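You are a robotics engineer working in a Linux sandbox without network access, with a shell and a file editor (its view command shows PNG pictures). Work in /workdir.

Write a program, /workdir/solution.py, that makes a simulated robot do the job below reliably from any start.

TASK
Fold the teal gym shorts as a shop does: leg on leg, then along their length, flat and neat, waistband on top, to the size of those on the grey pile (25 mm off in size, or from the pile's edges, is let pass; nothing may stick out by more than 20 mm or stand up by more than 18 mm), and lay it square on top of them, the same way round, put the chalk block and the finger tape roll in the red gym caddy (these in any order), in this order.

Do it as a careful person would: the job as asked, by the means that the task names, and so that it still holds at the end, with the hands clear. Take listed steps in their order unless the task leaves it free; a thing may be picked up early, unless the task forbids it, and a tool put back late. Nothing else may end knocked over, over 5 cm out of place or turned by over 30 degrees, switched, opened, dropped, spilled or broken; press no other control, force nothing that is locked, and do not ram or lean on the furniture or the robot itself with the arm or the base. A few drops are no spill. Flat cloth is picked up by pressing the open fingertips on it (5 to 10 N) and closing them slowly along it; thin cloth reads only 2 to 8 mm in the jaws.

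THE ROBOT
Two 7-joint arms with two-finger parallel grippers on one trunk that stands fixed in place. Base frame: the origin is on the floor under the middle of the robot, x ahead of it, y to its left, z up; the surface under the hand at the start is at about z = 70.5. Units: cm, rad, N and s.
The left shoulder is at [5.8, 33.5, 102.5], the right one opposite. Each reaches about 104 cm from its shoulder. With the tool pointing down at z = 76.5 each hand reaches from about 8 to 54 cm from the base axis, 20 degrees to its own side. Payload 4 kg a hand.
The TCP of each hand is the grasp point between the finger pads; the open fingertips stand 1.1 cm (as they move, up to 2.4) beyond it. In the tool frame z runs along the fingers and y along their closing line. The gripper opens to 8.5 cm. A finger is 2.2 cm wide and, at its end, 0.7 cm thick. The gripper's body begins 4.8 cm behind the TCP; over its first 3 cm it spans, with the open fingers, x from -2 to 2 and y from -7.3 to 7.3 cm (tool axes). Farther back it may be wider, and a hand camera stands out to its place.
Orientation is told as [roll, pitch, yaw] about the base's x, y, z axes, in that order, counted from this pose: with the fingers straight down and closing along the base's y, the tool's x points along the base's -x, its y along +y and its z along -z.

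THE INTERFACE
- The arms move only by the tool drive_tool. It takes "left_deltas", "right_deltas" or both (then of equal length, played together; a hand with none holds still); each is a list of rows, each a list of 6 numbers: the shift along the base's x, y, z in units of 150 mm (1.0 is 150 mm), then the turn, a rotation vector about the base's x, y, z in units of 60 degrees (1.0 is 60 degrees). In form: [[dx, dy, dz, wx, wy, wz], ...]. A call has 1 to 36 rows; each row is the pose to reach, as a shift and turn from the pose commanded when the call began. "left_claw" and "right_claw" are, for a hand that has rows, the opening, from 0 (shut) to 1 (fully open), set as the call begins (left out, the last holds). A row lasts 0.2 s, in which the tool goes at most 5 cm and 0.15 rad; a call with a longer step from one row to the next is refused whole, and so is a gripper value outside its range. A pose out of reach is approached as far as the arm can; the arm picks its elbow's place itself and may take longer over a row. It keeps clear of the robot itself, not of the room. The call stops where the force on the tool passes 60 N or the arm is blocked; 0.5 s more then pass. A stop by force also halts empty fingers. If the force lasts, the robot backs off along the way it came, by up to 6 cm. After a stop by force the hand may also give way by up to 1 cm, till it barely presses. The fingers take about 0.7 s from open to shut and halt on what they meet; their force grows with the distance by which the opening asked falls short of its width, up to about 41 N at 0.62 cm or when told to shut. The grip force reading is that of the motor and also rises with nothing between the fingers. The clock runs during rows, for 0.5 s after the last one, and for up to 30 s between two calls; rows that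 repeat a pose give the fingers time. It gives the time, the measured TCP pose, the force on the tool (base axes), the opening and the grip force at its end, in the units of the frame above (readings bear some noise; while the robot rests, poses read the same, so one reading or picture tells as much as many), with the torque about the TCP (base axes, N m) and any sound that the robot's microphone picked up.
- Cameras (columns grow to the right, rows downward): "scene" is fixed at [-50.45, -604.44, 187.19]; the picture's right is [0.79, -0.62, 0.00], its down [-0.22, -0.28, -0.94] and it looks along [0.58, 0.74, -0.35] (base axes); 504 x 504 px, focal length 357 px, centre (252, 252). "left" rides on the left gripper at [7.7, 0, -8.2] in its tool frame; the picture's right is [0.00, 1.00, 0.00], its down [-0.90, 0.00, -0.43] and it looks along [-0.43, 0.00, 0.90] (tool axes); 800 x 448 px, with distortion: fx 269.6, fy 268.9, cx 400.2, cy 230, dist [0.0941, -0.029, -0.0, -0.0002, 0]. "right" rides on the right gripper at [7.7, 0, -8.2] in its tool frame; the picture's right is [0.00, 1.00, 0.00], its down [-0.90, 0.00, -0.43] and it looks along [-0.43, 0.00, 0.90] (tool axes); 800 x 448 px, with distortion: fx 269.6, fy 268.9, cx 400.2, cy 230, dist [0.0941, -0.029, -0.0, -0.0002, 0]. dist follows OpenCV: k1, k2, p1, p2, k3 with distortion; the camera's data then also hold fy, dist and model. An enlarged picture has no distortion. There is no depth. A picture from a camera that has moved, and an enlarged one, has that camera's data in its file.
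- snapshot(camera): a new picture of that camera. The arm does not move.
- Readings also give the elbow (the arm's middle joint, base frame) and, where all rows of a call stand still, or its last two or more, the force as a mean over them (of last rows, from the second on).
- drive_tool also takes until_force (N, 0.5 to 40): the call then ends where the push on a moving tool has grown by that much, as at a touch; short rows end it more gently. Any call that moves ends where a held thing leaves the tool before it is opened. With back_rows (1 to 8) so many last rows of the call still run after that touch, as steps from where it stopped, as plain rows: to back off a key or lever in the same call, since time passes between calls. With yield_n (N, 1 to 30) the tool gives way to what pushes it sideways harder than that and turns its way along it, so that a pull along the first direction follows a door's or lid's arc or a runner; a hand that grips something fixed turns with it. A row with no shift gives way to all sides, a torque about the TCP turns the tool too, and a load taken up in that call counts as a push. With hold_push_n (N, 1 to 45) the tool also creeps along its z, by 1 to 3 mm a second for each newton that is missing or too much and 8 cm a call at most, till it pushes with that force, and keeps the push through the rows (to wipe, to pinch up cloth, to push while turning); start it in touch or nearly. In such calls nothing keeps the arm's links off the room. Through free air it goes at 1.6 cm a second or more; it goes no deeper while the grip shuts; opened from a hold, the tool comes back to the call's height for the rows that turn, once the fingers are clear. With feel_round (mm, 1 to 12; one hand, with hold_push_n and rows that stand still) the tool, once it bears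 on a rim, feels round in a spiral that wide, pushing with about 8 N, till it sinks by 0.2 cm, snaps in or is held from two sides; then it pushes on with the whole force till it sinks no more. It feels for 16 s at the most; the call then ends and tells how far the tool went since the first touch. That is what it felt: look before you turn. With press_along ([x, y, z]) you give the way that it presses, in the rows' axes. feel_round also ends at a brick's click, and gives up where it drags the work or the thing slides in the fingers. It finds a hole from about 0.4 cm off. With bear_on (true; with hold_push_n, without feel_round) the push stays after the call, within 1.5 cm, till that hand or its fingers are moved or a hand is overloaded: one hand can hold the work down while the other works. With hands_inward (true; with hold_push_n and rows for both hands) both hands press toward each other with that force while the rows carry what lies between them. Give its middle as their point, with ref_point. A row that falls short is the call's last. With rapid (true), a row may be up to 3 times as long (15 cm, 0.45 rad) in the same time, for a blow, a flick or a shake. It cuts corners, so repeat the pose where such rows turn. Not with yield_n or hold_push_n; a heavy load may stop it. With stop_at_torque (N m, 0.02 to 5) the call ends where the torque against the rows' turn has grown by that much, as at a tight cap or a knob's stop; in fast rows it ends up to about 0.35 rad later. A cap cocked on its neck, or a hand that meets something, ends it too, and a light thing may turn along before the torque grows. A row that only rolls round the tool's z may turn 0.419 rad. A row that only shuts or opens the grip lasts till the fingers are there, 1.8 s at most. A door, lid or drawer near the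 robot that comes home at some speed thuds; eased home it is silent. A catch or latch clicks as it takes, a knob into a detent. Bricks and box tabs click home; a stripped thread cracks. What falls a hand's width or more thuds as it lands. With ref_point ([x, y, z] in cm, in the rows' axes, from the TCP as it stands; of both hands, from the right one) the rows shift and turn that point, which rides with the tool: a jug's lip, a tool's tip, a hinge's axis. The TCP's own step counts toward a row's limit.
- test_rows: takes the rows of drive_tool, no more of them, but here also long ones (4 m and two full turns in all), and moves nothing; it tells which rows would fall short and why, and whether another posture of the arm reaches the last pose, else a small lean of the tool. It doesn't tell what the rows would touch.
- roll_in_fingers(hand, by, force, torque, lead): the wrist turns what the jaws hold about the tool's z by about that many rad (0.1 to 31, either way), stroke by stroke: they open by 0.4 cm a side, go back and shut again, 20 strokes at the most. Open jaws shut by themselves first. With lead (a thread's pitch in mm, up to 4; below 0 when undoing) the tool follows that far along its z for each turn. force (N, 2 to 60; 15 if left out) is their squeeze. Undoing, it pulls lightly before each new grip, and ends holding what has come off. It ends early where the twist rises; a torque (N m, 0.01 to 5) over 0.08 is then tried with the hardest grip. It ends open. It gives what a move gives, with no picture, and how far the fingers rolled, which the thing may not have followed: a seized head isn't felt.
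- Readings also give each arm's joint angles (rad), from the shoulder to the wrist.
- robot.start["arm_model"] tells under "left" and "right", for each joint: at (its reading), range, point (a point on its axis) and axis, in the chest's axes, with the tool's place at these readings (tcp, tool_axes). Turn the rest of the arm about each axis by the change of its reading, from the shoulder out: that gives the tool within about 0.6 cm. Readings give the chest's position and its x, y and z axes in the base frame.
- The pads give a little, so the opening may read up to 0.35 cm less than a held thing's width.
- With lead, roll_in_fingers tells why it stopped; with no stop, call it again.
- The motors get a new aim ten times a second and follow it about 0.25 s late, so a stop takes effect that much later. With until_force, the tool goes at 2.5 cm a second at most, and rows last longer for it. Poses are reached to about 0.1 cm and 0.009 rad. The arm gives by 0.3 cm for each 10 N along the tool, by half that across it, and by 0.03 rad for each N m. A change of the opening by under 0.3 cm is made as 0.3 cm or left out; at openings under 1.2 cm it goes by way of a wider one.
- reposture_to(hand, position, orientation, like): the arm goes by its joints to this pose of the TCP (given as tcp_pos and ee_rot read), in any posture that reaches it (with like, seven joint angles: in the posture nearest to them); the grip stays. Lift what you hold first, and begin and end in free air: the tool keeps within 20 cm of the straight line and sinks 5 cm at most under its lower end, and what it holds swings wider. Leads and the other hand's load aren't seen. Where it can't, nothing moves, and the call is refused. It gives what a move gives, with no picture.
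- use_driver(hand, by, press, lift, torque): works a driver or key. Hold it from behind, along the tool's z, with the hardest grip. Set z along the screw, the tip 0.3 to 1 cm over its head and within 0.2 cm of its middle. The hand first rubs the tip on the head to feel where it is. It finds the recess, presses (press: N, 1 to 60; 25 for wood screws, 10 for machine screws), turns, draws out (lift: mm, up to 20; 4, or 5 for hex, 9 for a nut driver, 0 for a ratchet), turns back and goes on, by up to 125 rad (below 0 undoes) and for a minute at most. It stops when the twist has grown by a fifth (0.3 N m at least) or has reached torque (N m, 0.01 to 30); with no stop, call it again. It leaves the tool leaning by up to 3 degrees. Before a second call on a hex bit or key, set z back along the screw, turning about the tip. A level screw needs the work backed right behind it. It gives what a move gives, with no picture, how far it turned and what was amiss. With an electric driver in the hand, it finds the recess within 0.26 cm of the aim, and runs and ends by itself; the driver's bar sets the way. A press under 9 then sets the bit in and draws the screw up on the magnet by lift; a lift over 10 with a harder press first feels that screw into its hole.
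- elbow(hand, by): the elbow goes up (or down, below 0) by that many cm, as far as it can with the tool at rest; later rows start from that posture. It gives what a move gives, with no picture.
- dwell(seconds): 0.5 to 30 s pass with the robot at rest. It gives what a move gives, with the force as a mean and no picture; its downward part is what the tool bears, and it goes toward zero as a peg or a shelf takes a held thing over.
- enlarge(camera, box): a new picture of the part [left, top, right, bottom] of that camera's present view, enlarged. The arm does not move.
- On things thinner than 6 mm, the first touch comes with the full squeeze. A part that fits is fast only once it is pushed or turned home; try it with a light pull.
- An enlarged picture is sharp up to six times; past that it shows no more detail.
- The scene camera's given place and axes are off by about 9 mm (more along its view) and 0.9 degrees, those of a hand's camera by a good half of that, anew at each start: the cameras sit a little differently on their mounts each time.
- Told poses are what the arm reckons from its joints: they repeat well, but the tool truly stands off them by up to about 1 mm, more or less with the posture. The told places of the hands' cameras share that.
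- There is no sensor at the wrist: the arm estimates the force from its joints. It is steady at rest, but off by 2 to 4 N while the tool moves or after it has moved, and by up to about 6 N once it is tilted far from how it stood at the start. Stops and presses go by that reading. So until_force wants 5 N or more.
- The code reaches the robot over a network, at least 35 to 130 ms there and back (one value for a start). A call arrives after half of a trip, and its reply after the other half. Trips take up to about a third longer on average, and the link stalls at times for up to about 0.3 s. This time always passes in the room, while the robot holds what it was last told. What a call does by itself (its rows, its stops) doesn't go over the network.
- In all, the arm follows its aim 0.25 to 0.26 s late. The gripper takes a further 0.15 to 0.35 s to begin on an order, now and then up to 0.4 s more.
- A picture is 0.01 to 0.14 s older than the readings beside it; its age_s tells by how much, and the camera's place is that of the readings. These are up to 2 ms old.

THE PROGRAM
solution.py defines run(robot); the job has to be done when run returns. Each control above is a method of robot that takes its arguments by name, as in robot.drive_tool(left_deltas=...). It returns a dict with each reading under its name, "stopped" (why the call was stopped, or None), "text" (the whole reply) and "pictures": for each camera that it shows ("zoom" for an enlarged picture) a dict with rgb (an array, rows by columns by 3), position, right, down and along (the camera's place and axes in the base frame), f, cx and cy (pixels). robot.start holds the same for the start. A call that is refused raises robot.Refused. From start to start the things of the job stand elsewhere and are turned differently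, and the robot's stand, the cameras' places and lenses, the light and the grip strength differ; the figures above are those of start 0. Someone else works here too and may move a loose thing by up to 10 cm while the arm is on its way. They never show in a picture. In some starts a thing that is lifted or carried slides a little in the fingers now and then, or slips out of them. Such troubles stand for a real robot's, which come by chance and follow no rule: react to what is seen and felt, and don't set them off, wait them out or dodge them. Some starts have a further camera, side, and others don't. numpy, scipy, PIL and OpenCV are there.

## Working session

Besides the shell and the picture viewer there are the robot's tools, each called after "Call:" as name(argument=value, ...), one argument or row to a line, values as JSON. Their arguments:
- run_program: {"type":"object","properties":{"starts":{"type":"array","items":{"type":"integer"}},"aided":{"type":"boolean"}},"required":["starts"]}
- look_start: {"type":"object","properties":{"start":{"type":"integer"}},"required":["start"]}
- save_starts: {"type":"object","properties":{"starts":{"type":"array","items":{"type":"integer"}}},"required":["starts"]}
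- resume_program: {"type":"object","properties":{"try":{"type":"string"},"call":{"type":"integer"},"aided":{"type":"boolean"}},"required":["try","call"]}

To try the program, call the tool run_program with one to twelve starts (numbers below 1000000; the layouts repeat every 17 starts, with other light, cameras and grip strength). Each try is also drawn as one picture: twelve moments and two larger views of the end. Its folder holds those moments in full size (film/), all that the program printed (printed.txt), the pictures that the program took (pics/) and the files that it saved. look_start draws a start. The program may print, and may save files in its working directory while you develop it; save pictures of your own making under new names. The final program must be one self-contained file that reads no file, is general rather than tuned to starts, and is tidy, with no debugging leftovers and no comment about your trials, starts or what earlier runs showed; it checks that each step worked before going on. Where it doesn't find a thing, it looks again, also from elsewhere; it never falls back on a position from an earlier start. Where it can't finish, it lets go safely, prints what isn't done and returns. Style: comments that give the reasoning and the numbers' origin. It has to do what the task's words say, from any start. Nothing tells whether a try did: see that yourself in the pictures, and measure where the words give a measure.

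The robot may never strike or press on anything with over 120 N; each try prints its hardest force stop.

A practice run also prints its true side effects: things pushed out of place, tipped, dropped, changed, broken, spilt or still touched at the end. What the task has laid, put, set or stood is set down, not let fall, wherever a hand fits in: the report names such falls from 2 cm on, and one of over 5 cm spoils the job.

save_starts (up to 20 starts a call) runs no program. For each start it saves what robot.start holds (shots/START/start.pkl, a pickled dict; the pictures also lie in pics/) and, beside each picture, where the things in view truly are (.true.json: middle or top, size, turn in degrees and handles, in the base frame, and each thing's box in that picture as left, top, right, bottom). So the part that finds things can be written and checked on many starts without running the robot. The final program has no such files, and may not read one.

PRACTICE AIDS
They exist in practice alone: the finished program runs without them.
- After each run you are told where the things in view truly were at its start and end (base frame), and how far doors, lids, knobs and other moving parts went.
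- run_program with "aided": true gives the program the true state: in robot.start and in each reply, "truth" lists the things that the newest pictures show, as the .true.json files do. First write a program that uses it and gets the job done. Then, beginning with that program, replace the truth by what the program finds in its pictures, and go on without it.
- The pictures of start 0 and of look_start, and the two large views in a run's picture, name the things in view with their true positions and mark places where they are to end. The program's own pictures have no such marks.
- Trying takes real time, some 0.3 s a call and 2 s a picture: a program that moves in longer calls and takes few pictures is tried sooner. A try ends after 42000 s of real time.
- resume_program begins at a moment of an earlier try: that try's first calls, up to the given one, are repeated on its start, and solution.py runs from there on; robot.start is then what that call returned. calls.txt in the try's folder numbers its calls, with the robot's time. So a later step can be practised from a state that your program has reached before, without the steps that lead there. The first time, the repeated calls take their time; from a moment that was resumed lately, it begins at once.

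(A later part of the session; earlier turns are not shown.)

View /workdir/tmp/a.png

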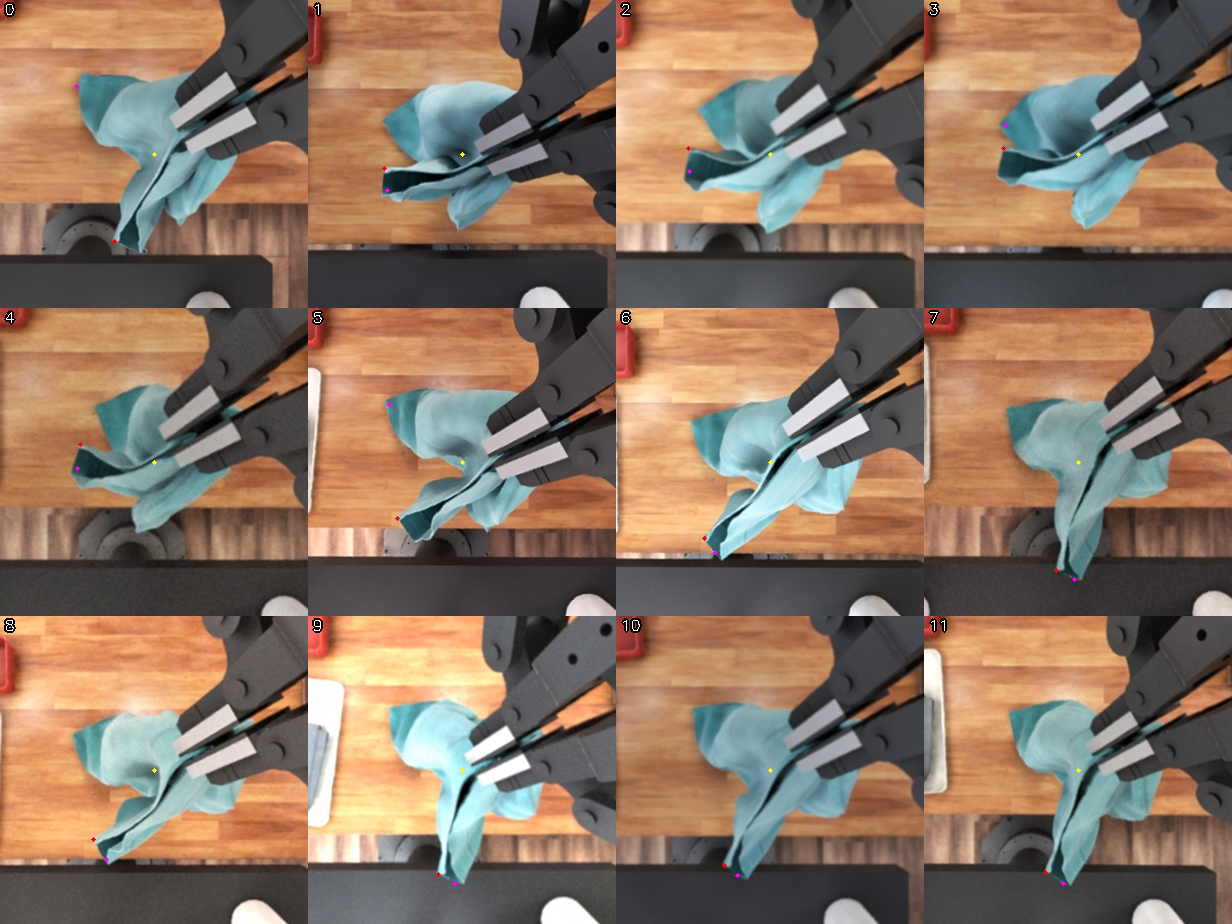

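Call:
run_program(
  starts=[0,1,2,3,4,5,6,7,8,9,10,11],
  aided=true,
)

```text
start 0: the program ran to its end; ended at 214 s after 145 calls; force stops 0; side effects: none; picture: runs/014_start0/film.png
truly, at the start (base frame, cm): teal gym shorts middle [55.5, -17.3, 74.0], its own corners (two of the hem, then the upper outer ends) [[60.4, -18.4, 70.6], [59.9, -6.6, 70.6], [48.8, -5.4, 71.0], [46.5, -20.2, 70.7]], the middle of its top edge [53.4, -9.6, 70.6], 18% lying open; chalk block middle [73.6, 32.1, 72.0], turned -81.0 degrees; red gym caddy top [73.2, 16.5, 70.9], turned -90.0 degrees; finger tape roll middle [73.0, 43.3, 71.7], turned -83.0 degrees; folded gym shorts middle [49.6, 31.5, 73.3], turned -88.0 degrees; folded gym shorts middle [48.8, 31.3, 71.7], turned -91.0 degrees; linen tray middle [49.9, 32.1, 71.1], turned -90.0 degrees
truly, at the end (base frame, cm): teal gym shorts middle [47.9, 33.3, 75.2], its own corners (two of the hem, then the upper outer ends) [[51.4, 19.4, 74.3], [53.5, 18.7, 75.4], [63.8, 29.5, 74.9], [60.9, 27.8, 75.8]], the middle of its top edge [63.3, 45.5, 76.4], 30% lying open; chalk block middle [72.9, 12.5, 72.4], turned -90.0 degrees; red gym caddy top [73.2, 16.5, 70.9], turned -90.0 degrees; finger tape roll middle [72.9, 20.1, 72.1], turned -83.0 degrees; gym caddy middle [73.2, 16.5, 72.7], turned -90.0 degrees; folded gym shorts middle [49.6, 31.6, 73.3], turned -88.0 degrees; folded gym shorts middle [48.8, 31.4, 71.7], turned -91.0 degrees; linen tray middle [49.9, 32.1, 71.1], turned -90.0 degrees
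truly, parts that move: coffee mill drawer slides from 0 (shut) to 75 (open) mm: 0 at the start, 0 to 0 on the way, 0 at the end; coffee mill crank turns from 0 (shut) to 360 (open) degrees: 0 at the start, 0 to 0 on the way, 0 at the end

start 1: the program ran to its end; ended at 127 s after 108 calls; force stops 0; side effects: none; picture: runs/014_start1/film.png
truly, at the start (base frame, cm): teal gym shorts middle [45.5, -12.3, 74.0], its own corners (two of the hem, then the upper outer ends) [[50.4, -13.4, 70.6], [49.9, -1.6, 70.6], [38.8, -0.4, 71.0], [36.5, -15.2, 70.7]], the middle of its top edge [43.4, -4.6, 70.6], 18% lying open; chalk block middle [61.1, 36.4, 72.0], turned -104.0 degrees; red gym caddy top [62.3, 21.2, 70.9], turned -92.0 degrees; finger tape roll middle [60.8, 46.0, 71.7], turned -97.0 degrees; gym caddy middle [62.3, 21.2, 72.7], turned -92.0 degrees; folded gym shorts middle [37.2, 34.0, 73.3], turned -89.0 degrees; folded gym shorts middle [36.4, 33.8, 71.7], turned -91.0 degrees; linen tray middle [37.6, 34.5, 71.1], turned -90.0 degrees; coffee mill crank middle [54.0, -63.7, 90.3], turned to 0.0 degrees (shut 0.0, open 360.0); coffee pad middle [65.0, -47.5, 72.3], turned 0.0 degrees; coffee mill middle [54.0, -57.0, 78.8], turned -90.0 degrees; coffee pad middle [65.0, -47.5, 71.1], turned 0.0 degrees; coffee mill drawer middle [51.8, -57.0, 73.7], slid to 0.0 (shut 0.0, open 7.5); coffee dripper middle [75.7, -52.8, 86.4], turned 170.0 degrees
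truly, at the end (base frame, cm): teal gym shorts middle [42.3, -15.7, 73.4], its own corners (two of the hem, then the upper outer ends) [[43.8, -22.1, 70.6], [48.0, -1.2, 70.6], [40.2, -5.8, 73.3], [40.4, -19.5, 77.9]], the middle of its top edge [33.2, -10.1, 72.4], 23% lying open; chalk block middle [61.8, 17.1, 72.4], turned -90.0 degrees; red gym caddy top [62.3, 21.2, 70.9], turned -92.0 degrees; finger tape roll middle [62.2, 25.3, 72.1], turned -97.0 degrees; gym caddy middle [62.3, 21.2, 72.7], turned -92.0 degrees; folded gym shorts middle [37.2, 34.0, 73.3], turned -89.0 degrees; folded gym shorts middle [36.4, 33.8, 71.7], turned -91.0 degrees; linen tray middle [37.6, 34.5, 71.1], turned -90.0 degrees
truly, parts that move: coffee mill crank turns from 0 (shut) to 360 (open) degrees: 0 at the start, 0 to 0 on the way, 0 at the end; coffee mill drawer slides from 0 (shut) to 75 (open) mm: 0 at the start, 0 to 0 on the way, 0 at the end
Trying again: the fingers have missed the tape roll

start 2: the program ran to its end; ended at 194 s after 136 calls; force stops 0; side effects: none; picture: runs/014_start2/film.png
truly, at the start (base frame, cm): teal gym shorts middle [50.5, -12.3, 74.0], its own corners (two of the hem, then the upper outer ends) [[55.4, -13.4, 70.6], [54.9, -1.6, 70.6], [43.8, -0.4, 71.0], [41.5, -15.2, 70.7]], the middle of its top edge [48.4, -4.6, 70.6], 18% lying open; chalk block middle [68.6, 36.6, 72.0], turned -72.0 degrees; red gym caddy top [66.7, 22.4, 70.9], turned -89.0 degrees; finger tape roll middle [67.3, 45.8, 71.7], turned -69.0 degrees; folded gym shorts middle [41.0, 36.4, 73.3], turned -90.0 degrees; gym caddy middle [66.7, 22.4, 72.7], turned -89.0 degrees; coffee mill crank middle [59.0, -63.7, 90.3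], turned to 0.0 degrees (shut 0.0, open 360.0); coffee mill middle [59.0, -57.0, 78.8], turned -90.0 degrees; linen tray middle [41.4, 37.0, 71.1], turned -91.0 degrees; folded gym shorts middle [40.2, 36.3, 71.7], turned -92.0 degrees; coffee pad middle [70.0, -47.5, 72.3], turned 0.0 degrees; coffee mill drawer middle [56.8, -57.0, 73.7], slid to 0.0 (shut 0.0, open 7.5); coffee pad middle [70.0, -47.5, 71.1], turned 0.0 degrees
truly, at the end (base frame, cm): teal gym shorts middle [40.9, 38.7, 75.5], its own corners (two of the hem, then the upper outer ends) [[43.1, 24.4, 74.3], [51.6, 29.5, 74.5], [55.3, 35.2, 76.0], [53.1, 35.0, 76.4]], the middle of its top edge [55.4, 51.5, 75.2], 29% lying open; chalk block middle [66.5, 18.0, 72.4], turned -90.0 degrees; red gym caddy top [66.7, 22.4, 70.9], turned -89.0 degrees; finger tape roll middle [66.5, 25.7, 72.1], turned -70.0 degrees; gym caddy middle [66.7, 22.4, 72.7], turned -89.0 degrees; folded gym shorts middle [41.0, 36.4, 73.3], turned -90.0 degrees; folded gym shorts middle [40.2, 36.3, 71.7], turned -92.0 degrees; linen tray middle [41.4, 37.0, 71.1], turned -91.0 degrees
truly, parts that move: coffee mill crank turns from 0 (shut) to 360 (open) degrees: 0 at the start, 0 to 0 on the way, 0 at the end; coffee mill drawer slides from 0 (shut) to 75 (open) mm: 0 at the start, 0 to 0 on the way, 0 at the end

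start 3: the program ran to its end; ended at 187 s after 110 calls; force stops 0; side effects: none; picture: runs/014_start3/film.png
truly, at the start (base frame, cm): teal gym shorts middle [45.5, 2.7, 74.0], its own corners (two of the hem, then the upper outer ends) [[50.4, 1.6, 70.6], [49.9, 13.4, 70.6], [38.8, 14.6, 71.0], [36.5, -0.2, 70.7]], the middle of its top edge [43.4, 10.4, 70.6], 18% lying open; chalk block middle [64.7, 52.0, 72.0], turned -122.0 degrees; red gym caddy top [63.2, 36.5, 70.9], turned -90.0 degrees; finger tape roll middle [61.6, 62.8, 71.7], turned -107.0 degrees; gym caddy middle [63.2, 36.5, 72.7], turned -90.0 degrees; folded gym shorts middle [37.8, 47.5, 73.3], turned -90.0 degrees; folded gym shorts middle [37.0, 47.4, 71.7], turned -93.0 degrees; linen tray middle [38.2, 48.0, 71.1], turned -92.0 degrees
truly, at the end (base frame, cm): teal gym shorts middle [37.4, 49.8, 75.3], its own corners (two of the hem, then the upper outer ends) [[42.0, 36.6, 74.3], [46.0, 37.4, 75.0], [52.8, 48.4, 73.2], [50.7, 45.9, 75.8]], the middle of its top edge [51.1, 62.9, 76.7], 30% lying open; chalk block middle [70.4, 6.1, 72.0], turned -83.0 degrees; red gym caddy top [63.2, 36.5, 70.9], turned -90.0 degrees; finger tape roll middle [61.6, 62.8, 71.7], turned -107.0 degrees; gym caddy middle [63.2, 36.5, 72.7], turned -90.0 degrees; coffee pad middle [65.0, -32.5, 72.3], turned 0.0 degrees; coffee pad middle [65.0, -32.5, 71.1], turned 0.0 degrees; coffee dripper middle [75.7, -37.8, 86.4], turned 170.0 degrees; dining chair middle [91.2, 14.5, 41.6], turned -90.0 degrees; coffee carafe middle [75.4, -37.7, 76.3], turned 170.0 degrees
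truly, parts that move: coffee mill crank turns from 0 (shut) to 360 (open) degrees: 0 at the start, 0 to 0 on the way, 0 at the end; coffee mill drawer slides from 0 (shut) to 75 (open) mm: 0 at the start, 0 to 0 on the way, 0 at the end
Trying again: an arm was stopped on its way (out of reach)
 its way (%s)" % stopped)
<run_path>.Failed: an arm was stopped on its way (out of reach)

start 4: the program ran to its end; ended at 85 s after 50 calls; force stops 0; side effects: gym shorts is still touched; picture: runs/014_start4/film.png
truly, at the start (base frame, cm): teal gym shorts middle [55.5, -2.3, 74.0], its own corners (two of the hem, then the upper outer ends) [[60.4, -3.4, 70.6], [59.9, 8.4, 70.6], [48.8, 9.6, 71.0], [46.5, -5.2, 70.7]], the middle of its top edge [53.4, 5.4, 70.6], 18% lying open; chalk block middle [70.7, 43.8, 72.0], turned -81.0 degrees; red gym caddy top [72.3, 28.6, 70.9], turned -93.0 degrees; finger tape roll middle [72.4, 53.3, 71.7], turned -79.0 degrees; folded gym shorts middle [47.8, 43.5, 73.3], turned -89.0 degrees; folded gym shorts middle [47.0, 43.2, 71.7], turned -91.0 degrees; linen tray middle [48.2, 44.0, 71.1], turned -90.0 degrees
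truly, at the end (base frame, cm): teal gym shorts middle [59.5, -16.1, 74.8], its own corners (two of the hem, then the upper outer ends) [[45.0, -19.7, 70.9], [45.5, -15.6, 70.7], [68.1, -10.3, 77.2], [67.1, -11.3, 77.5]], the middle of its top edge [60.3, -16.5, 84.6], 20% lying open; chalk block middle [70.7, 43.8, 72.0], turned -81.0 degrees; red gym caddy top [72.3, 28.6, 70.9], turned -93.0 degrees; finger tape roll middle [72.4, 53.3, 71.7], turned -79.0 degrees; coffee pad middle [75.0, -37.5, 72.3], turned 0.0 degrees; coffee pad middle [75.0, -37.5, 71.1], turned 0.0 degrees; coffee mill middle [64.0, -47.0, 78.8], turned -90.0 degrees; coffee dripper middle [85.7, -42.8, 86.4], turned 170.0 degrees; coffee carafe middle [85.4, -42.7, 76.3], turned 170.0 degrees
truly, parts that move: coffee mill crank turns from 0 (shut) to 360 (open) degrees: 0 at the start, 0 to 0 on the way, 0 at the end; coffee mill drawer slides from 0 (shut) to 75 (open) mm: 0 at the start, 0 to 0 on the way, 0 at the end
 its way (%s)" % stopped)
<run_path>.Failed: an arm was stopped on its way (out of reach)

start 5: the program ran to its end; ended at 86 s after 49 calls; force stops 0; side effects: gym shorts is still touched; picture: runs/014_start5/film.png
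truly, at the start (base frame, cm): teal gym shorts middle [50.5, -2.3, 74.0], its own corners (two of the hem, then the upper outer ends) [[55.4, -3.4, 70.6], [54.9, 8.4, 70.6], [43.8, 9.6, 71.0], [41.5, -5.2, 70.7]], the middle of its top edge [48.4, 5.4, 70.6], 18% lying open; chalk block middle [69.8, 45.3, 72.0], turned -108.0 degrees; red gym caddy top [67.9, 31.3, 70.9], turned -92.0 degrees; finger tape roll middle [68.5, 53.5, 71.7], turned -92.0 degrees; folded gym shorts middle [42.7, 41.4, 73.3], turned -93.0 degrees; gym caddy middle [67.9, 31.3, 72.7], turned -92.0 degrees; folded gym shorts middle [41.8, 41.8, 71.7], turned -96.0 degrees; linen tray middle [43.1, 41.9, 71.1], turned -95.0 degrees
truly, at the end (base frame, cm): teal gym shorts middle [56.8, -14.5, 74.4], its own corners (two of the hem, then the upper outer ends) [[40.5, -19.5, 70.7], [42.3, -14.6, 70.7], [65.7, -6.8, 75.1], [65.5, -8.8, 76.4]], the middle of its top edge [57.2, -13.5, 83.5], 20% lying open; chalk block middle [69.8, 45.3, 72.0], turned -108.0 degrees; red gym caddy top [67.9, 31.3, 70.9], turned -92.0 degrees; finger tape roll middle [68.5, 53.5, 71.7], turned -92.0 degrees; coffee pad middle [70.0, -37.5, 72.3], turned 0.0 degrees; coffee pad middle [70.0, -37.5, 71.1], turned 0.0 degrees; coffee mill middle [59.0, -47.0, 78.8], turned -90.0 degrees; coffee dripper middle [80.7, -42.8, 86.4], turned 170.0 degrees; coffee carafe middle [80.4, -42.7, 76.3], turned 170.0 degrees
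truly, parts that move: coffee mill crank turns from 0 (shut) to 360 (open) degrees: 0 at the start, 0 to 0 on the way, 0 at the end; coffee mill drawer slides from 0 (shut) to 75 (open) mm: 0 at the start, 0 to 0 on the way, 0 at the end
 its way (%s)" % stopped)
<run_path>.Failed: an arm was stopped on its way (out of reach)

start 6: the program ran to its end; ended at 84 s after 49 calls; force stops 0; side effects: gym shorts is still touched; picture: runs/014_start6/film.png
truly, at the start (base frame, cm): teal gym shorts middle [45.5, -7.3, 74.0], its own corners (two of the hem, then the upper outer ends) [[50.4, -8.4, 70.6], [49.9, 3.4, 70.6], [38.8, 4.6, 71.0], [36.5, -10.2, 70.7]], the middle of its top edge [43.4, 0.4, 70.6], 18% lying open; chalk block middle [60.4, 41.7, 72.0], turned -59.0 degrees; red gym caddy top [62.3, 26.5, 70.9], turned -90.0 degrees; finger tape roll middle [62.9, 51.8, 71.7], turned -82.0 degrees; gym caddy middle [62.3, 26.5, 72.7], turned -90.0 degrees; folded gym shorts middle [37.4, 38.7, 73.3], turned -88.0 degrees; folded gym shorts middle [36.6, 38.5, 71.7], turned -90.0 degrees; linen tray middle [37.8, 39.2, 71.1], turned -89.0 degrees
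truly, at the end (base frame, cm): teal gym shorts middle [55.7, -19.2, 74.2], its own corners (two of the hem, then the upper outer ends) [[40.5, -27.4, 70.6], [41.3, -19.6, 70.6], [66.2, -12.4, 77.7], [63.2, -17.3, 76.9]], the middle of its top edge [55.5, -18.2, 83.0], 19% lying open; chalk block middle [60.4, 41.7, 72.0], turned -59.0 degrees; red gym caddy top [62.3, 26.5, 70.9], turned -90.0 degrees; finger tape roll middle [62.9, 51.8, 71.7], turned -82.0 degrees; coffee pad middle [65.0, -42.5, 72.3], turned 0.0 degrees; coffee pad middle [65.0, -42.5, 71.1], turned 0.0 degrees; coffee mill middle [54.0, -52.0, 78.8], turned -90.0 degrees; coffee dripper middle [75.7, -47.8, 86.4], turned 170.0 degrees; coffee carafe middle [75.4, -47.7, 76.3], turned 170.0 degrees; gym caddy middle [62.3, 26.5, 72.7], turned -90.0 degrees
truly, parts that move: coffee mill crank turns from 0 (shut) to 360 (open) degrees: 0 at the start, 0 to 0 on the way, 0 at the end; coffee mill drawer slides from 0 (shut) to 75 (open) mm: 0 at the start, 0 to 0 on the way, 0 at the end
 its way (%s)" % stopped)
<run_path>.Failed: an arm was stopped on its way (out of reach)

start 7: the program ran to its end; ended at 229 s after 146 calls; force stops 0; side effects: none; picture: runs/014_start7/film.png
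truly, at the start (base frame, cm): teal gym shorts middle [55.2, 4.5, 74.0], its own corners (two of the hem, then the upper outer ends) [[60.0, 3.5, 70.6], [59.3, 15.2, 70.6], [48.2, 16.2, 71.0], [46.2, 1.4, 70.7]], the middle of its top edge [52.9, 12.1, 70.6], 18% lying open; chalk block middle [71.1, 45.6, 72.0], turned -78.0 degrees; red gym caddy top [72.8, 31.7, 70.9], turned -92.0 degrees; finger tape roll middle [72.6, 53.3, 71.7], turned -94.0 degrees; folded gym shorts middle [48.9, 46.7, 73.3], turned -88.0 degrees; coffee mill crank middle [64.0, -53.7, 90.3], turned to 0.0 degrees (shut 0.0, open 360.0); coffee mill middle [64.0, -47.0, 78.8], turned -90.0 degrees; folded gym shorts middle [48.1, 46.5, 71.7], turned -91.0 degrees; coffee mill drawer middle [61.8, -47.0, 73.7], slid to 0.0 (shut 0.0, open 7.5); coffee pad middle [75.0, -37.5, 72.3], turned 0.0 degrees; linen tray middle [49.2, 47.2, 71.1], turned -89.0 degrees; coffee pad middle [75.0, -37.5, 71.1], turned 0.0 degrees
truly, at the end (base frame, cm): teal gym shorts middle [47.0, 49.4, 75.3], its own corners (two of the hem, then the upper outer ends) [[51.0, 37.7, 74.3], [53.3, 36.3, 74.7], [62.9, 46.9, 73.6], [60.9, 45.5, 75.8]], the middle of its top edge [61.4, 63.0, 76.6], 30% lying open; chalk block middle [72.3, 27.4, 72.4], turned -90.0 degrees; red gym caddy top [72.8, 31.7, 70.9], turned -92.0 degrees; finger tape roll middle [72.7, 35.1, 72.1], turned -99.0 degrees; gym caddy middle [72.8, 31.7, 72.7], turned -92.0 degrees; folded gym shorts middle [48.9, 46.7, 73.3], turned -88.0 degrees; folded gym shorts middle [48.1, 46.5, 71.7], turned -91.0 degrees; linen tray middle [49.2, 47.2, 71.1], turned -89.0 degrees
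truly, parts that move: coffee mill crank turns from 0 (shut) to 360 (open) degrees: 0 at the start, 0 to 0 on the way, 0 at the end; coffee mill drawer slides from 0 (shut) to 75 (open) mm: 0 at the start, 0 to 0 on the way, 0 at the end

start 8: the program ran to its end; ended at 91 s after 50 calls; force stops 0; side effects: gym shorts is still touched; picture: runs/014_start8/film.png
truly, at the start (base frame, cm): teal gym shorts middle [45.5, -7.3, 74.0], its own corners (two of the hem, then the upper outer ends) [[50.4, -8.4, 70.6], [49.9, 3.4, 70.6], [38.8, 4.6, 71.0], [36.5, -10.2, 70.7]], the middle of its top edge [43.4, 0.4, 70.6], 18% lying open; chalk block middle [64.3, 42.4, 72.0], turned -98.0 degrees; red gym caddy top [60.3, 27.0, 70.9], turned -89.0 degrees; finger tape roll middle [61.5, 53.6, 71.7], turned -105.0 degrees; coffee pad middle [65.0, -42.5, 72.3], turned 0.0 degrees; coffee pad middle [65.0, -42.5, 71.1], turned 0.0 degrees; coffee mill middle [54.0, -52.0, 78.8], turned -90.0 degrees; coffee mill crank middle [54.0, -58.7, 90.3], turned to 0.0 degrees (shut 0.0, open 360.0); coffee mill drawer middle [51.8, -52.0, 73.7], slid to 0.0 (shut 0.0, open 7.5); coffee dripper middle [75.7, -47.8, 86.4], turned 170.0 degrees; folded gym shorts middle [36.2, 38.8, 73.3], turned -91.0 degrees; gym caddy middle [60.3, 27.0, 72.7], turned -89.0 degrees; folded gym shorts middle [35.4, 38.7, 71.7], turned -93.0 degrees; linen tray middle [36.6, 39.3, 71.1], turned -92.0 degrees; coffee carafe middle [75.4, -47.7, 76.3], turned 170.0 degrees
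truly, at the end (base frame, cm): teal gym shorts middle [56.3, -18.9, 74.0], its own corners (two of the hem, then the upper outer ends) [[40.6, -25.7, 70.6], [41.9, -19.6, 70.7], [64.8, -10.1, 75.9], [63.9, -13.6, 77.7]], the middle of its top edge [55.3, -17.0, 81.5], 20% lying open; chalk block middle [64.3, 42.4, 72.0], turned -98.0 degrees; red gym caddy top [60.3, 27.0, 70.9], turned -89.0 degrees; finger tape roll middle [61.5, 53.6, 71.7], turned -105.0 degrees; coffee pad middle [65.0, -42.5, 72.3], turned 0.0 degrees; coffee pad middle [65.0, -42.5, 71.1], turned 0.0 degrees; coffee mill middle [54.0, -52.0, 78.8], turned -90.0 degrees; coffee dripper middle [75.7, -47.8, 86.4], turned 170.0 degrees; coffee carafe middle [75.4, -47.7, 76.3], turned 170.0 degrees; gym caddy middle [60.3, 27.0, 72.7], turned -89.0 degrees
truly, parts that move: coffee mill crank turns from 0 (shut) to 360 (open) degrees: 0 at the start, 0 to 0 on the way, 0 at the end; coffee mill drawer slides from 0 (shut) to 75 (open) mm: 0 at the start, 0 to 0 on the way, 0 at the end
 its way (%s)" % stopped)
<run_path>.Failed: an arm was stopped on its way (out of reach)

start 9: the program ran to its end; ended at 87 s after 50 calls; force stops 0; side effects: gym shorts is still touched; picture: runs/014_start9/film.png
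truly, at the start (base frame, cm): teal gym shorts middle [50.5, -7.3, 74.0], its own corners (two of the hem, then the upper outer ends) [[55.4, -8.4, 70.6], [54.9, 3.4, 70.6], [43.8, 4.6, 71.0], [41.5, -10.2, 70.7]], the middle of its top edge [48.4, 0.4, 70.6], 18% lying open; chalk block middle [69.2, 42.3, 72.0], turned -85.0 degrees; red gym caddy top [68.2, 26.5, 70.9], turned -90.0 degrees; finger tape roll middle [66.4, 51.6, 71.7], turned -90.0 degrees; folded gym shorts middle [42.7, 33.2, 73.3], turned -96.0 degrees; folded gym shorts middle [42.0, 33.9, 71.7], turned -98.0 degrees; linen tray middle [43.1, 33.7, 71.1], turned -97.0 degrees; gym caddy middle [68.2, 26.5, 72.7], turned -90.0 degrees; coffee pad middle [70.0, -42.5, 72.3], turned 0.0 degrees; coffee pad middle [70.0, -42.5, 71.1], turned 0.0 degrees; coffee mill middle [59.0, -52.0, 78.8], turned -90.0 degrees; coffee mill drawer middle [56.8, -52.0, 73.7], slid to 0.0 (shut 0.0, open 7.5)
truly, at the end (base frame, cm): teal gym shorts middle [55.2, -21.1, 73.9], its own corners (two of the hem, then the upper outer ends) [[39.1, -28.3, 70.7], [41.0, -22.4, 70.6], [63.8, -16.9, 73.4], [62.0, -20.1, 77.3]], the middle of its top edge [53.7, -20.3, 82.0], 21% lying open; chalk block middle [69.2, 42.3, 72.0], turned -85.0 degrees; red gym caddy top [68.2, 26.5, 70.9], turned -90.0 degrees; finger tape roll middle [66.4, 51.6, 71.7], turned -90.0 degrees; coffee pad middle [70.0, -42.5, 72.3], turned 0.0 degrees; coffee pad middle [70.0, -42.5, 71.1], turned 0.0 degrees; coffee mill middle [59.0, -52.0, 78.8], turned -90.0 degrees; coffee dripper middle [80.7, -47.8, 86.4], turned 170.0 degrees; coffee carafe middle [80.4, -47.7, 76.3], turned 170.0 degrees; puzzle lid board middle [49.5,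 -16.5, 39.0], turned -90.0 degrees
truly, parts that move: coffee mill drawer slides from 0 (shut) to 75 (open) mm: 0 at the start, 0 to 0 on the way, 0 at the end; coffee mill crank turns from 0 (shut) to 360 (open) degrees: 0 at the start, 0 to 0 on the way, 0 at the end
 its way (%s)" % stopped)
<run_path>.Failed: an arm was stopped on its way (out of reach)

start 10: the program ran to its end; ended at 197 s after 130 calls; force stops 0; side effects: none; picture: runs/014_start10/film.png
truly, at the start (base frame, cm): teal gym shorts middle [50.5, -12.3, 74.0], its own corners (two of the hem, then the upper outer ends) [[55.4, -13.4, 70.6], [54.9, -1.6, 70.6], [43.8, -0.4, 71.0], [41.5, -15.2, 70.7]], the middle of its top edge [48.4, -4.6, 70.6], 18% lying open; chalk block middle [68.9, 34.5, 72.0], turned -77.0 degrees; red gym caddy top [67.3, 19.7, 70.9], turned -84.0 degrees; finger tape roll middle [63.6, 46.2, 71.7], turned -99.0 degrees; folded gym shorts middle [41.7, 34.9, 73.3], turned -88.0 degrees; folded gym shorts middle [40.9, 34.7, 71.7], turned -91.0 degrees; linen tray middle [42.0, 35.5, 71.1], turned -90.0 degrees; gym caddy middle [67.3, 19.7, 72.7], turned -84.0 degrees; coffee pad middle [70.0, -47.5, 72.3], turned 0.0 degrees; coffee pad middle [70.0, -47.5, 71.1], turned 0.0 degrees
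truly, at the end (base frame, cm): teal gym shorts middle [40.2, 37.5, 75.3], its own corners (two of the hem, then the upper outer ends) [[44.8, 24.4, 74.3], [48.3, 24.1, 75.1], [54.5, 32.7, 75.2], [53.5, 33.0, 76.1]], the middle of its top edge [55.6, 49.8, 75.4], 28% lying open; chalk block middle [67.7, 15.7, 72.4], turned -84.0 degrees; red gym caddy top [67.3, 19.7, 70.9], turned -84.0 degrees; finger tape roll middle [66.6, 23.4, 72.1], turned -99.0 degrees; gym caddy middle [67.3, 19.7, 72.7], turned -84.0 degrees; folded gym shorts middle [41.7, 35.0, 73.3], turned -88.0 degrees; folded gym shorts middle [40.9, 34.8, 71.7], turned -91.0 degrees; linen tray middle [42.0, 35.5, 71.1], turned -90.0 degrees
truly, parts that move: coffee mill drawer slides from 0 (shut) to 75 (open) mm: 0 at the start, 0 to 0 on the way, 0 at the end; coffee mill crank turns from 0 (shut) to 360 (open) degrees: 0 at the start, 0 to 0 on the way, 0 at the end

start 11: the program ran to its end; ended at 193 s after 131 calls; force stops 0; side effects: none; picture: runs/014_start11/film.png
truly, at the start (base frame, cm): teal gym shorts middle [55.5, -12.3, 74.0], its own corners (two of the hem, then the upper outer ends) [[60.4, -13.4, 70.6], [59.9, -1.6, 70.6], [48.8, -0.4, 71.0], [46.5, -15.2, 70.7]], the middle of its top edge [53.4, -4.6, 70.6], 18% lying open; chalk block middle [71.3, 37.5, 72.0], turned -87.0 degrees; red gym caddy top [72.7, 23.0, 70.9], turned -87.0 degrees; finger tape roll middle [71.8, 45.0, 71.7], turned -99.0 degrees; folded gym shorts middle [47.8, 30.1, 73.3], turned -85.0 degrees; coffee mill crank middle [64.0, -63.7, 90.3], turned to 0.0 degrees (shut 0.0, open 360.0); folded gym shorts middle [47.0, 30.2, 71.7], turned -88.0 degrees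; coffee mill middle [64.0, -57.0, 78.8], turned -90.0 degrees; coffee mill drawer middle [61.8, -57.0, 73.7], slid to 0.0 (shut 0.0, open 7.5); linen tray middle [48.1, 30.7, 71.1], turned -87.0 degrees
truly, at the end (base frame, cm): teal gym shorts middle [46.5, 32.9, 75.4], its own corners (two of the hem, then the upper outer ends) [[51.5, 19.0, 74.3], [55.3, 23.0, 74.3], [60.7, 29.0, 75.4], [59.1, 29.4, 76.9]], the middle of its top edge [60.7, 45.8, 75.9], 30% lying open; chalk block middle [72.7, 18.7, 72.4], turned -87.0 degrees; red gym caddy top [72.7, 23.0, 70.9], turned -87.0 degrees; finger tape roll middle [72.3, 26.4, 72.1], turned -100.0 degrees; gym caddy middle [72.7, 23.0, 72.7], turned -87.0 degrees; folded gym shorts middle [47.7, 30.1, 73.3], turned -85.0 degrees; folded gym shorts middle [47.0, 30.2, 71.7], turned -88.0 degrees; linen tray middle [48.1, 30.7, 71.1], turned -87.0 degrees
truly, parts that move: coffee mill crank turns from 0 (shut) to 360 (open) degrees: 0 at the start, 0 to 0 on the way, 0 at the end; coffee mill drawer slides from 0 (shut) to 75 (open) mm: 0 at the start, 0 to 0 on the way, 0 at the end
```

```bash
cd /workdir; for s in 0 1 2 3 4 5 6 7 8 9 10 11; do grep -h "VAR\|AWAIT\|REL\|SPREAD\|HALVED\|PACKET\|FLAT\|FAILED\|draw_taut" runs/014_start$s/log.txt | sed 's/abs.*//' | cut -c1-150; done
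```

```text
VAR 0 129 0.55 1.0 0.3 0.6 0
REL A [ 0.12  0.73 -1.06] 0.26
AWAIT az 58 r 12.0 (true 41 10.7) face 57 err [-1.8  3.2 -0.4] 
REL shut [ 0.11  0.22 -0.03] 0.26
32 drive draw_taut:646<lay_open:750 t=46 L[ 35.8 -5.2 122.3] w0.26 g41 F[-2 -3 -3] q[ 0.4 0.3 -0.6 1. 0.1 1.6 0.6] R[ 36. -39.1 122.4] w0.26 g40 F[ 0 
  >> draw_taut (np.float64(32.83541439613481), True)
SPREAD 36.0 45.5 1842 A [-1.1  1.9  1.2] B [ 0.6 -2.   0.5] 74.1
47 drive draw_taut:646<leg_on_leg:776 t=79 L[ 42.2 -31.2 101.5] w0.36 g41 F[ 2 -2 -3] q[ 1.2 0.8 0.4 0.9 -0.3 1.1 -0.9] R[ 74.8 -32.2 101.5] w0.63 g32
  >> draw_taut (np.float64(32.571988266008006), True)
HALVED [48.49 28.12] 1119 74.2
PACKET [-0.31  0.44] [28.38 28.62] 78.4
FLAT 78.4
VAR 1 129 0.85 1.0 0.3 9 0
REL A [-0.16  0.63 -0.97] 0.22
AWAIT az -16 r 10.1 (true 68 10.2) face 57 err [  5.9 -12.2  -1.2] 
FAILED the waist's second corner does not hang free
VAR 2 132.5 0.8 1.0 0.3 0.6 1
REL A [ 0.16  0.93 -0.81] 0.24
AWAIT az 62 r 11.3 (true 29 9.6) face 57 err [-3.1  5.4 -0.1] 
REL shut [ 4.26 -0.96  0.08] 0.2
32 drive draw_taut:646<lay_open:750 t=46 L[ 35.9 0.6 122.4] w0.20 g44 F[ 1 -4 2] q[ 0.5 0.2 -0.3 1. -0.1 1.7 0.8] R[ 36. -32.6 122.5] w0.24 g43 F[ 0 2
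  >> draw_taut (np.float64(32.23958843327533), True)
SPREAD 34.8 45.7 2025 A [-0.9  1.6  0.9] B [-1.2 -0.6  0.1] 74.3
46 drive draw_taut:646<leg_on_leg:776 t=77 L[ 39.5 -25.2 101.8] w0.41 g14 F[6 0 2] q[ 0.8 0.9 -0.8 0.8 0.6 1.4 -1.3] R[ 72.5 -26.1 101.5] w0.61 g32 F[
  >> draw_taut (np.float64(33.08612966988139), True)
HALVED [47.6  28.25] 1111 75.2
PACKET [-0.04 -0.28] [28.86 30.91] 78.8
FLAT 79.9
VAR 3 129 0.55 1.3 0.3 9 1
REL A [-0.22  0.53 -1.18] 0.23
AWAIT az 89 r 12.3 (true 75 11.8) face 74 err [-2.8  0.9 -0.2] 
REL shut [ 0.15  1.37 -0.21] 0.35
32 drive draw_taut:646<lay_open:750 t=47 L[ 36. 15. 122.4] w0.35 g6 F[ 2 -2 -2] q[ 0.1 0.1 -0.3 1.3 -0.2 1.8 1.1] R[ 36. -18.2 122.4] w0.23 g45 F[ 0 1
  >> draw_taut (np.float64(32.21891682008792), True)
SPREAD 36.0 45.1 1933 A [-1.6  1.8  1.7] B [ 0.5 -2.1  0.2] 74.1
46 drive draw_taut:646<leg_on_leg:776 t=79 L[ 39.8 -8.8 102.2] w0.49 g5 F[ 3 0 -2] q[ 0.8 0.6 -0.2 1.1 0.1 1.4 -0.9] R[ 71.9 -12. 101.4] w0.49 g45 F[ 
  >> draw_taut (np.float64(32.878856003916184), True)
HALVED [47.31 28.81] 1139 74.4
PACKET [0.24 0.75] [28.52 30.04] 79.4
FLAT 79.5
VAR 4 129 0.85 1.3 0.3 0.6 2
REL A [-0.07  0.91 -0.97] 0.3
AWAIT az 79 r 12.8 (true 57 10.9) face 74 err [-3.5  3.5  0. ] 
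REL shut [ 4.14 -0.45 -0.19] 0.18
32 drive draw_taut:646<lay_open:750 t=43 L[ 36. 6.8 122.4] w0.18 g32 F[ 1 -3 -1] q[-0.3 0.3 -1.3 1.1 0.2 1.7 0.6] R[ 36. -26.2 122.4] w0.30 g32 F[-2 5
  >> draw_taut (np.float64(32.08470399474864), True)
SPREAD 35.2 45.9 2035 A [-1.2  1.6  1. ] B [-1.5 -0.7  0.1] 74.2
47 drive draw_taut:646<leg_on_leg:776 t=79 L[ 41.8 -16.6 102. ] w0.44 g8 F[ 1 1 -1] q[ 0.6 0.9 -1.2 0.9 0.9 1.7 -1.4] R[ 74. -19.9 101.7] w0.52 g22 F[
  >> draw_taut (np.float64(32.833122777678184), True)
FAILED an arm was stopped on its way (out of reach)
VAR 5 132.5 0.8 1.3 0.3 9 2
REL A [-0.05  0.95 -0.8 ] 0.27
AWAIT az 80 r 11.8 (true 61 10.7) face 74 err [-3.3  2.3 -0.1] 
REL shut [ 0.86 -0.23 -0.23] 0.23
32 drive draw_taut:646<lay_open:750 t=46 L[ 36. 10.1 122.2] w0.23 g34 F[ 1 -2 0] q[ 0.4 0.1 -0.1 1.2 -0.2 1.7 1. ] R[ 36. -23.4 122.5] w0.27 g34 F[ 0 
  >> draw_taut (np.float64(32.477522849066304), True)
SPREAD 35.4 45.5 1850 A [-0.9  1.5  1.6] B [-0.2 -1.6  0.2] 74.0
46 drive draw_taut:646<leg_on_leg:776 t=79 L[ 39.9 -14.8 102.2] w0.43 g34 F[ 4 1 -1] q[ 0.6 0.9 -1.1 0.9 0.8 1.7 -1.4] R[ 71.2 -16.9 101.6] w0.51 g34 
  >> draw_taut (np.float64(31.858178021430508), True)
FAILED an arm was stopped on its way (out of reach)
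VAR 6 129 0.55 1.0 1.0 0.6 0
REL A [ 0.04  0.75 -1.06] 0.29
AWAIT az 69 r 10.7 (true 50 9.7) face 57 err [-2.4  2.5 -0.1] 
REL shut [ 0.25  0.55 -1.09] 0.29
32 drive draw_taut:646<lay_open:750 t=46 L[ 36. 4.2 122.3] w0.29 g35 F[ 1 -3 0] q[ 0.4 0.2 -0.3 1.1 -0.1 1.7 0.8] R[ 36. -28.3 122.4] w0.29 g35 F[ 0 3
  >> draw_taut (np.float64(31.49315658600371), True)
SPREAD 35.4 46.1 1856 A [-1.4  1.8  1.2] B [ 0.3 -1.8  0.4] 74.3
46 drive draw_taut:646<leg_on_leg:776 t=77 L[ 39. -21.6 101.8] w0.36 g35 F[ 3 0 -1] q[ 1. 0.8 -0.1 0.8 0.1 1.4 -1.1] R[ 71.2 -22.1 101.5] w0.51 g35 F[
  >> draw_taut (np.float64(32.320800772865425), True)
FAILED an arm was stopped on its way (out of reach)
VAR 7 129 0.85 1.0 1.0 9 0
REL A [-0.    0.8  -0.67] 0.28
AWAIT az 69 r 12.2 (true 55 10.7) face 58 err [-1.8  2.7 -0.8] 
REL shut [ 0.24  0.41 -0.4 ] 0.37
32 drive draw_taut:646<lay_open:750 t=49 L[ 36. 9.7 122.4] w0.32 g4 F[ 3 -1 0] q[-0.3 0.2 -1.1 1.2 0.1 1.7 0.8] R[ 35.9 -23.1 122.4] w0.28 g37 F[ 2 2 
  >> draw_taut (np.float64(31.869614478352474), True)
SPREAD 35.0 45.1 1878 A [-1.8  1.7  1.1] B [ 0.2 -1.3  0.6] 73.6
47 drive draw_taut:646<leg_on_leg:776 t=84 L[ 42.3 -16.4 102.1] w0.37 g37 F[ 6 -2 -1] q[ 0.7 0.8 -0.6 0.8 0.4 1.6 -1.2] R[ 74.1 -16.8 101.5] w0.53 g24
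  >> draw_taut (np.float64(32.28049571773932), True)
HALVED [47.08 28.94] 1112 74.2
PACKET [-0.12  1.31] [28.   29.63] 79.6
FLAT 79.6
VAR 8 132.5 0.8 1.0 1.0 0.6 1
REL A [ 0.13  0.72 -0.87] 0.28
AWAIT az 69 r 11.1 (true 51 10.0) face 57 err [-2.4  2.7 -0.7] 
REL shut [ 0.24  0.34 -0.67] 0.28
32 drive draw_taut:646<lay_open:750 t=49 L[ 35.9 5.1 122.3] w0.28 g14 F[-1 1 -1] q[-0. 0.3 -1. 1.1 0.1 1.7 0.7] R[ 36. -28.2 122.4] w0.28 g34 F[ 2 5 -
  >> draw_taut (np.float64(32.28303526153646), True)
SPREAD 35.9 46.1 1913 A [-1.5  2.   1.9] B [ 0.8 -2.1  0.5] 74.2
47 drive draw_taut:646<leg_on_leg:776 t=83 L[ 39. -21. 102.] w0.36 g35 F[2 3 0] q[ 1. 0.7 0. 0.9 -0. 1.4 -1. ] R[ 71.8 -21.5 101.4] w0.71 g29 F[ 0 3 -
  >> draw_taut (np.float64(33.08176667799313), True)
FAILED an arm was stopped on its way (out of reach)
VAR 9 129 0.55 1.3 1.0 9 1
REL A [-0.16  0.92 -0.98] 0.27
AWAIT az 69 r 11.5 (true 50 10.3) face 75 err [-2.5  2.8  0.3] 
REL shut [ 1.17 -0.25 -1.12] 0.2
32 drive draw_taut:646<lay_open:750 t=46 L[ 35.9 2.4 122.3] w0.20 g43 F[ 0 -4 -2] q[ 0.2 0.3 -0.8 1.1 0.1 1.7 0.7] R[ 36. -30.6 122.4] w0.27 g44 F[1 4
  >> draw_taut (np.float64(31.923744604609787), True)
SPREAD 35.6 45.3 1868 A [-1.2  1.5  1. ] B [ 0.2 -1.4  0.2] 73.7
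47 drive draw_taut:646<leg_on_leg:776 t=79 L[ 39. -23.3 101.6] w0.41 g12 F[ 2 1 -2] q[ 0.9 0.8 -0.3 0.9 0.2 1.4 -1.2] R[ 71.6 -24.3 101.5] w0.48 g44 F
  >> draw_taut (np.float64(32.601187873543736), True)
FAILED an arm was stopped on its way (out of reach)
VAR 10 129 0.85 1.3 1.0 0.6 2
REL A [-0.07  0.84 -0.9 ] 0.24
AWAIT az 77 r 12.2 (true 51 10.4) face 75 err [-3.7  3.8 -0.1] 
REL shut [ 4.71 -0.26 -0.56] 0.2
32 drive draw_taut:646<lay_open:750 t=46 L[ 35.9 -2.7 122.2] w0.20 g43 F[-1 -3 -2] q[ 0.5 0.3 -0.5 1. 0. 1.7 0.7] R[ 36.1 -35. 122.5] w0.24 g43 F[ 1 2
  >> draw_taut (np.float64(31.2121691959407), True)
SPREAD 35.0 45.6 2021 A [-1.1  1.4  0.9] B [-1.5 -1.4  0.1] 74.4
46 drive draw_taut:646<leg_on_leg:776 t=78 L[ 39.4 -28.1 101.7] w0.40 g43 F[ 3 0 -4] q[ 1. 0.8 -0.3 0.8 0.2 1.2 -1.2] R[ 72.4 -28.9 101.5] w0.53 g43 F
  >> draw_taut (np.float64(32.95202196185186), True)
HALVED [48.99 26.95] 1101 74.2
PACKET [-0.06  1.06] [28.62 28.37] 79.1
FAILED an arm was stopped on its way (stopped in row 2 (right hand): the held thing left the tool; the commanded pose is now the measured one)
VAR 11 132.5 0.8 1.3 1.0 9 2
REL A [-0.13  1.01 -0.71] 0.27
AWAIT az 80 r 12.2 (true 59 10.5) face 74 err [-3.4  3.  -0.4] 
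REL shut [ 1.63 -0.66 -0.42] 0.24
32 drive draw_taut:646<lay_open:750 t=47 L[ 36. -0.1 122.4] w0.20 g5 F[ 0 -2 -1] q[ 0.2 0.3 -0.9 1. 0.2 1.7 0.6] R[ 36. -33.8 122.4] w0.27 g27 F[0 2 0
  >> draw_taut (np.float64(32.747144656322014), True)
SPREAD 35.5 45.8 2010 A [-1.4  2.4  1.6] B [-1.  -1.   0.1] 74.3
47 drive draw_taut:646<leg_on_leg:776 t=80 L[ 40.7 -26.3 101.6] w0.44 g27 F[ 3 0 -3] q[ 1. 0.8 0. 0.9 -0. 1.2 -1. ] R[ 73.8 -27.1 101.7] w0.53 g28 F[-
  >> draw_taut (np.float64(33.15039060099648), True)
HALVED [48.72 28.06] 1106 74.2
PACKET [-0.12  0.34] [28.5  29.75] 79.4
FAILED an arm was stopped on its way (stopped in row 2 (right hand): the held thing left the tool; the commanded pose is now the measured one)
```

```bash
cd /workdir && for s in 4 6; do tail -32 runs/014_start$s/log.txt | cut -c1-330; echo; done
```

```text
49 drive dev_main:1058 t=82 L[ 41.6 -17.7 100.8] w8.51 g0 F[0 1 1] q[ 0.6 1. -1.2 0.8 0.9 1.7 -1.4]
50 drive dev_main:1059 t=85 R[ 56.6 -13.8 87.2] w0.52 g22 F[-1 2 2] q[-0.1 0.8 -0.8 1.5 0.6 1. 1.3] !! right hand out of reach, approached as far as the arm can: row 8 (row 8: the arm would meet the other arm; short by 0.7 cm and 0.035 rad)
Traceback (most recent call last):
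  File "solution.py", line 1042, in dev_main
    job.leg_on_leg(s)
    ~~~~~~~~~~~~~~^^^
  File "solution.py", line 997, in outer
    try: return inner(*a, **k)
                ~~~~~^^^^^^^^^
  File "solution.py", line 777, in leg_on_leg
    arms.go(middle_at(fold - 30, 96, span), middle_at(fold - 3, 73.5, span),
    ~~~~~~~^^^^^^^^^^^^^^^^^^^^^^^^^^^^^^^^^^^^^^^^^^^^^^^^^^^^^^^^^^^^^^^^^
  File "solution.py", line 286, in go
    raise Failed("an arm was stopped on its way (%s)" % stopped)
<run_path>.Failed: an arm was stopped on its way (out of reach)

During handling of the above exception, another exception occurred:

Traceback (most recent call last):
  File "solution.py", line 1007, in run
    try: (dev_main if 'dev_main' in globals() else _run)(Spy(robot))
         ~~~~~~~~~~~~~~~~~~~~~~~~~~~~~~~~~~~~~~~~~~~~~~~^^^^^^^^^^^^
  File "solution.py", line 1059, in dev_main
    if arms.holds_cloth('right'): arms.go({'right':tip_pose('right',[45,job.lane,76],-PI/2)})
                                  ~~~~~~~^^^^^^^^^^^^^^^^^^^^^^^^^^^^^^^^^^^^^^^^^^^^^^^^^^^^
  File "solution.py", line 286, in go
    raise Failed("an arm was stopped on its way (%s)" % stopped)
<run_path>.Failed: an arm was stopped on its way (out of reach)

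real 2691

48 drive dev_main:1058 t=80 L[ 39. -21.8 100.2] w8.51 g0 F[0 1 0] q[ 1. 0.8 -0.1 0.8 0.1 1.5 -1.1]
49 drive dev_main:1059 t=84 R[ 52.7 -15. 84.5] w0.47 g35 F[ 1 0 -1] q[-0.1 0.8 -0.9 1.6 0.7 1. 1.1] !! right hand out of reach, approached as far as the arm can: row 10 (row 10: the arm would meet the other arm; short by 2.3 cm and 0.105 rad)
Traceback (most recent call last):
  File "solution.py", line 1042, in dev_main
    job.leg_on_leg(s)
    ~~~~~~~~~~~~~~^^^
  File "solution.py", line 997, in outer
    try: return inner(*a, **k)
                ~~~~~^^^^^^^^^
  File "solution.py", line 777, in leg_on_leg
    arms.go(middle_at(fold - 30, 96, span), middle_at(fold - 3, 73.5, span),
    ~~~~~~~^^^^^^^^^^^^^^^^^^^^^^^^^^^^^^^^^^^^^^^^^^^^^^^^^^^^^^^^^^^^^^^^^
  File "solution.py", line 286, in go
    raise Failed("an arm was stopped on its way (%s)" % stopped)
<run_path>.Failed: an arm was stopped on its way (out of reach)

During handling of the above exception, another exception occurred:

Traceback (most recent call last):
  File "solution.py", line 1007, in run
    try: (dev_main if 'dev_main' in globals() else _run)(Spy(robot))
         ~~~~~~~~~~~~~~~~~~~~~~~~~~~~~~~~~~~~~~~~~~~~~~~^^^^^^^^^^^^
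  File "solution.py", line 1059, in dev_main
    if arms.holds_cloth('right'): arms.go({'right':tip_pose('right',[45,job.lane,76],-PI/2)})
                                  ~~~~~~~^^^^^^^^^^^^^^^^^^^^^^^^^^^^^^^^^^^^^^^^^^^^^^^^^^^^
  File "solution.py", line 286, in go
    raise Failed("an arm was stopped on its way (%s)" % stopped)
<run_path>.Failed: an arm was stopped on its way (out of reach)

real 2611
```

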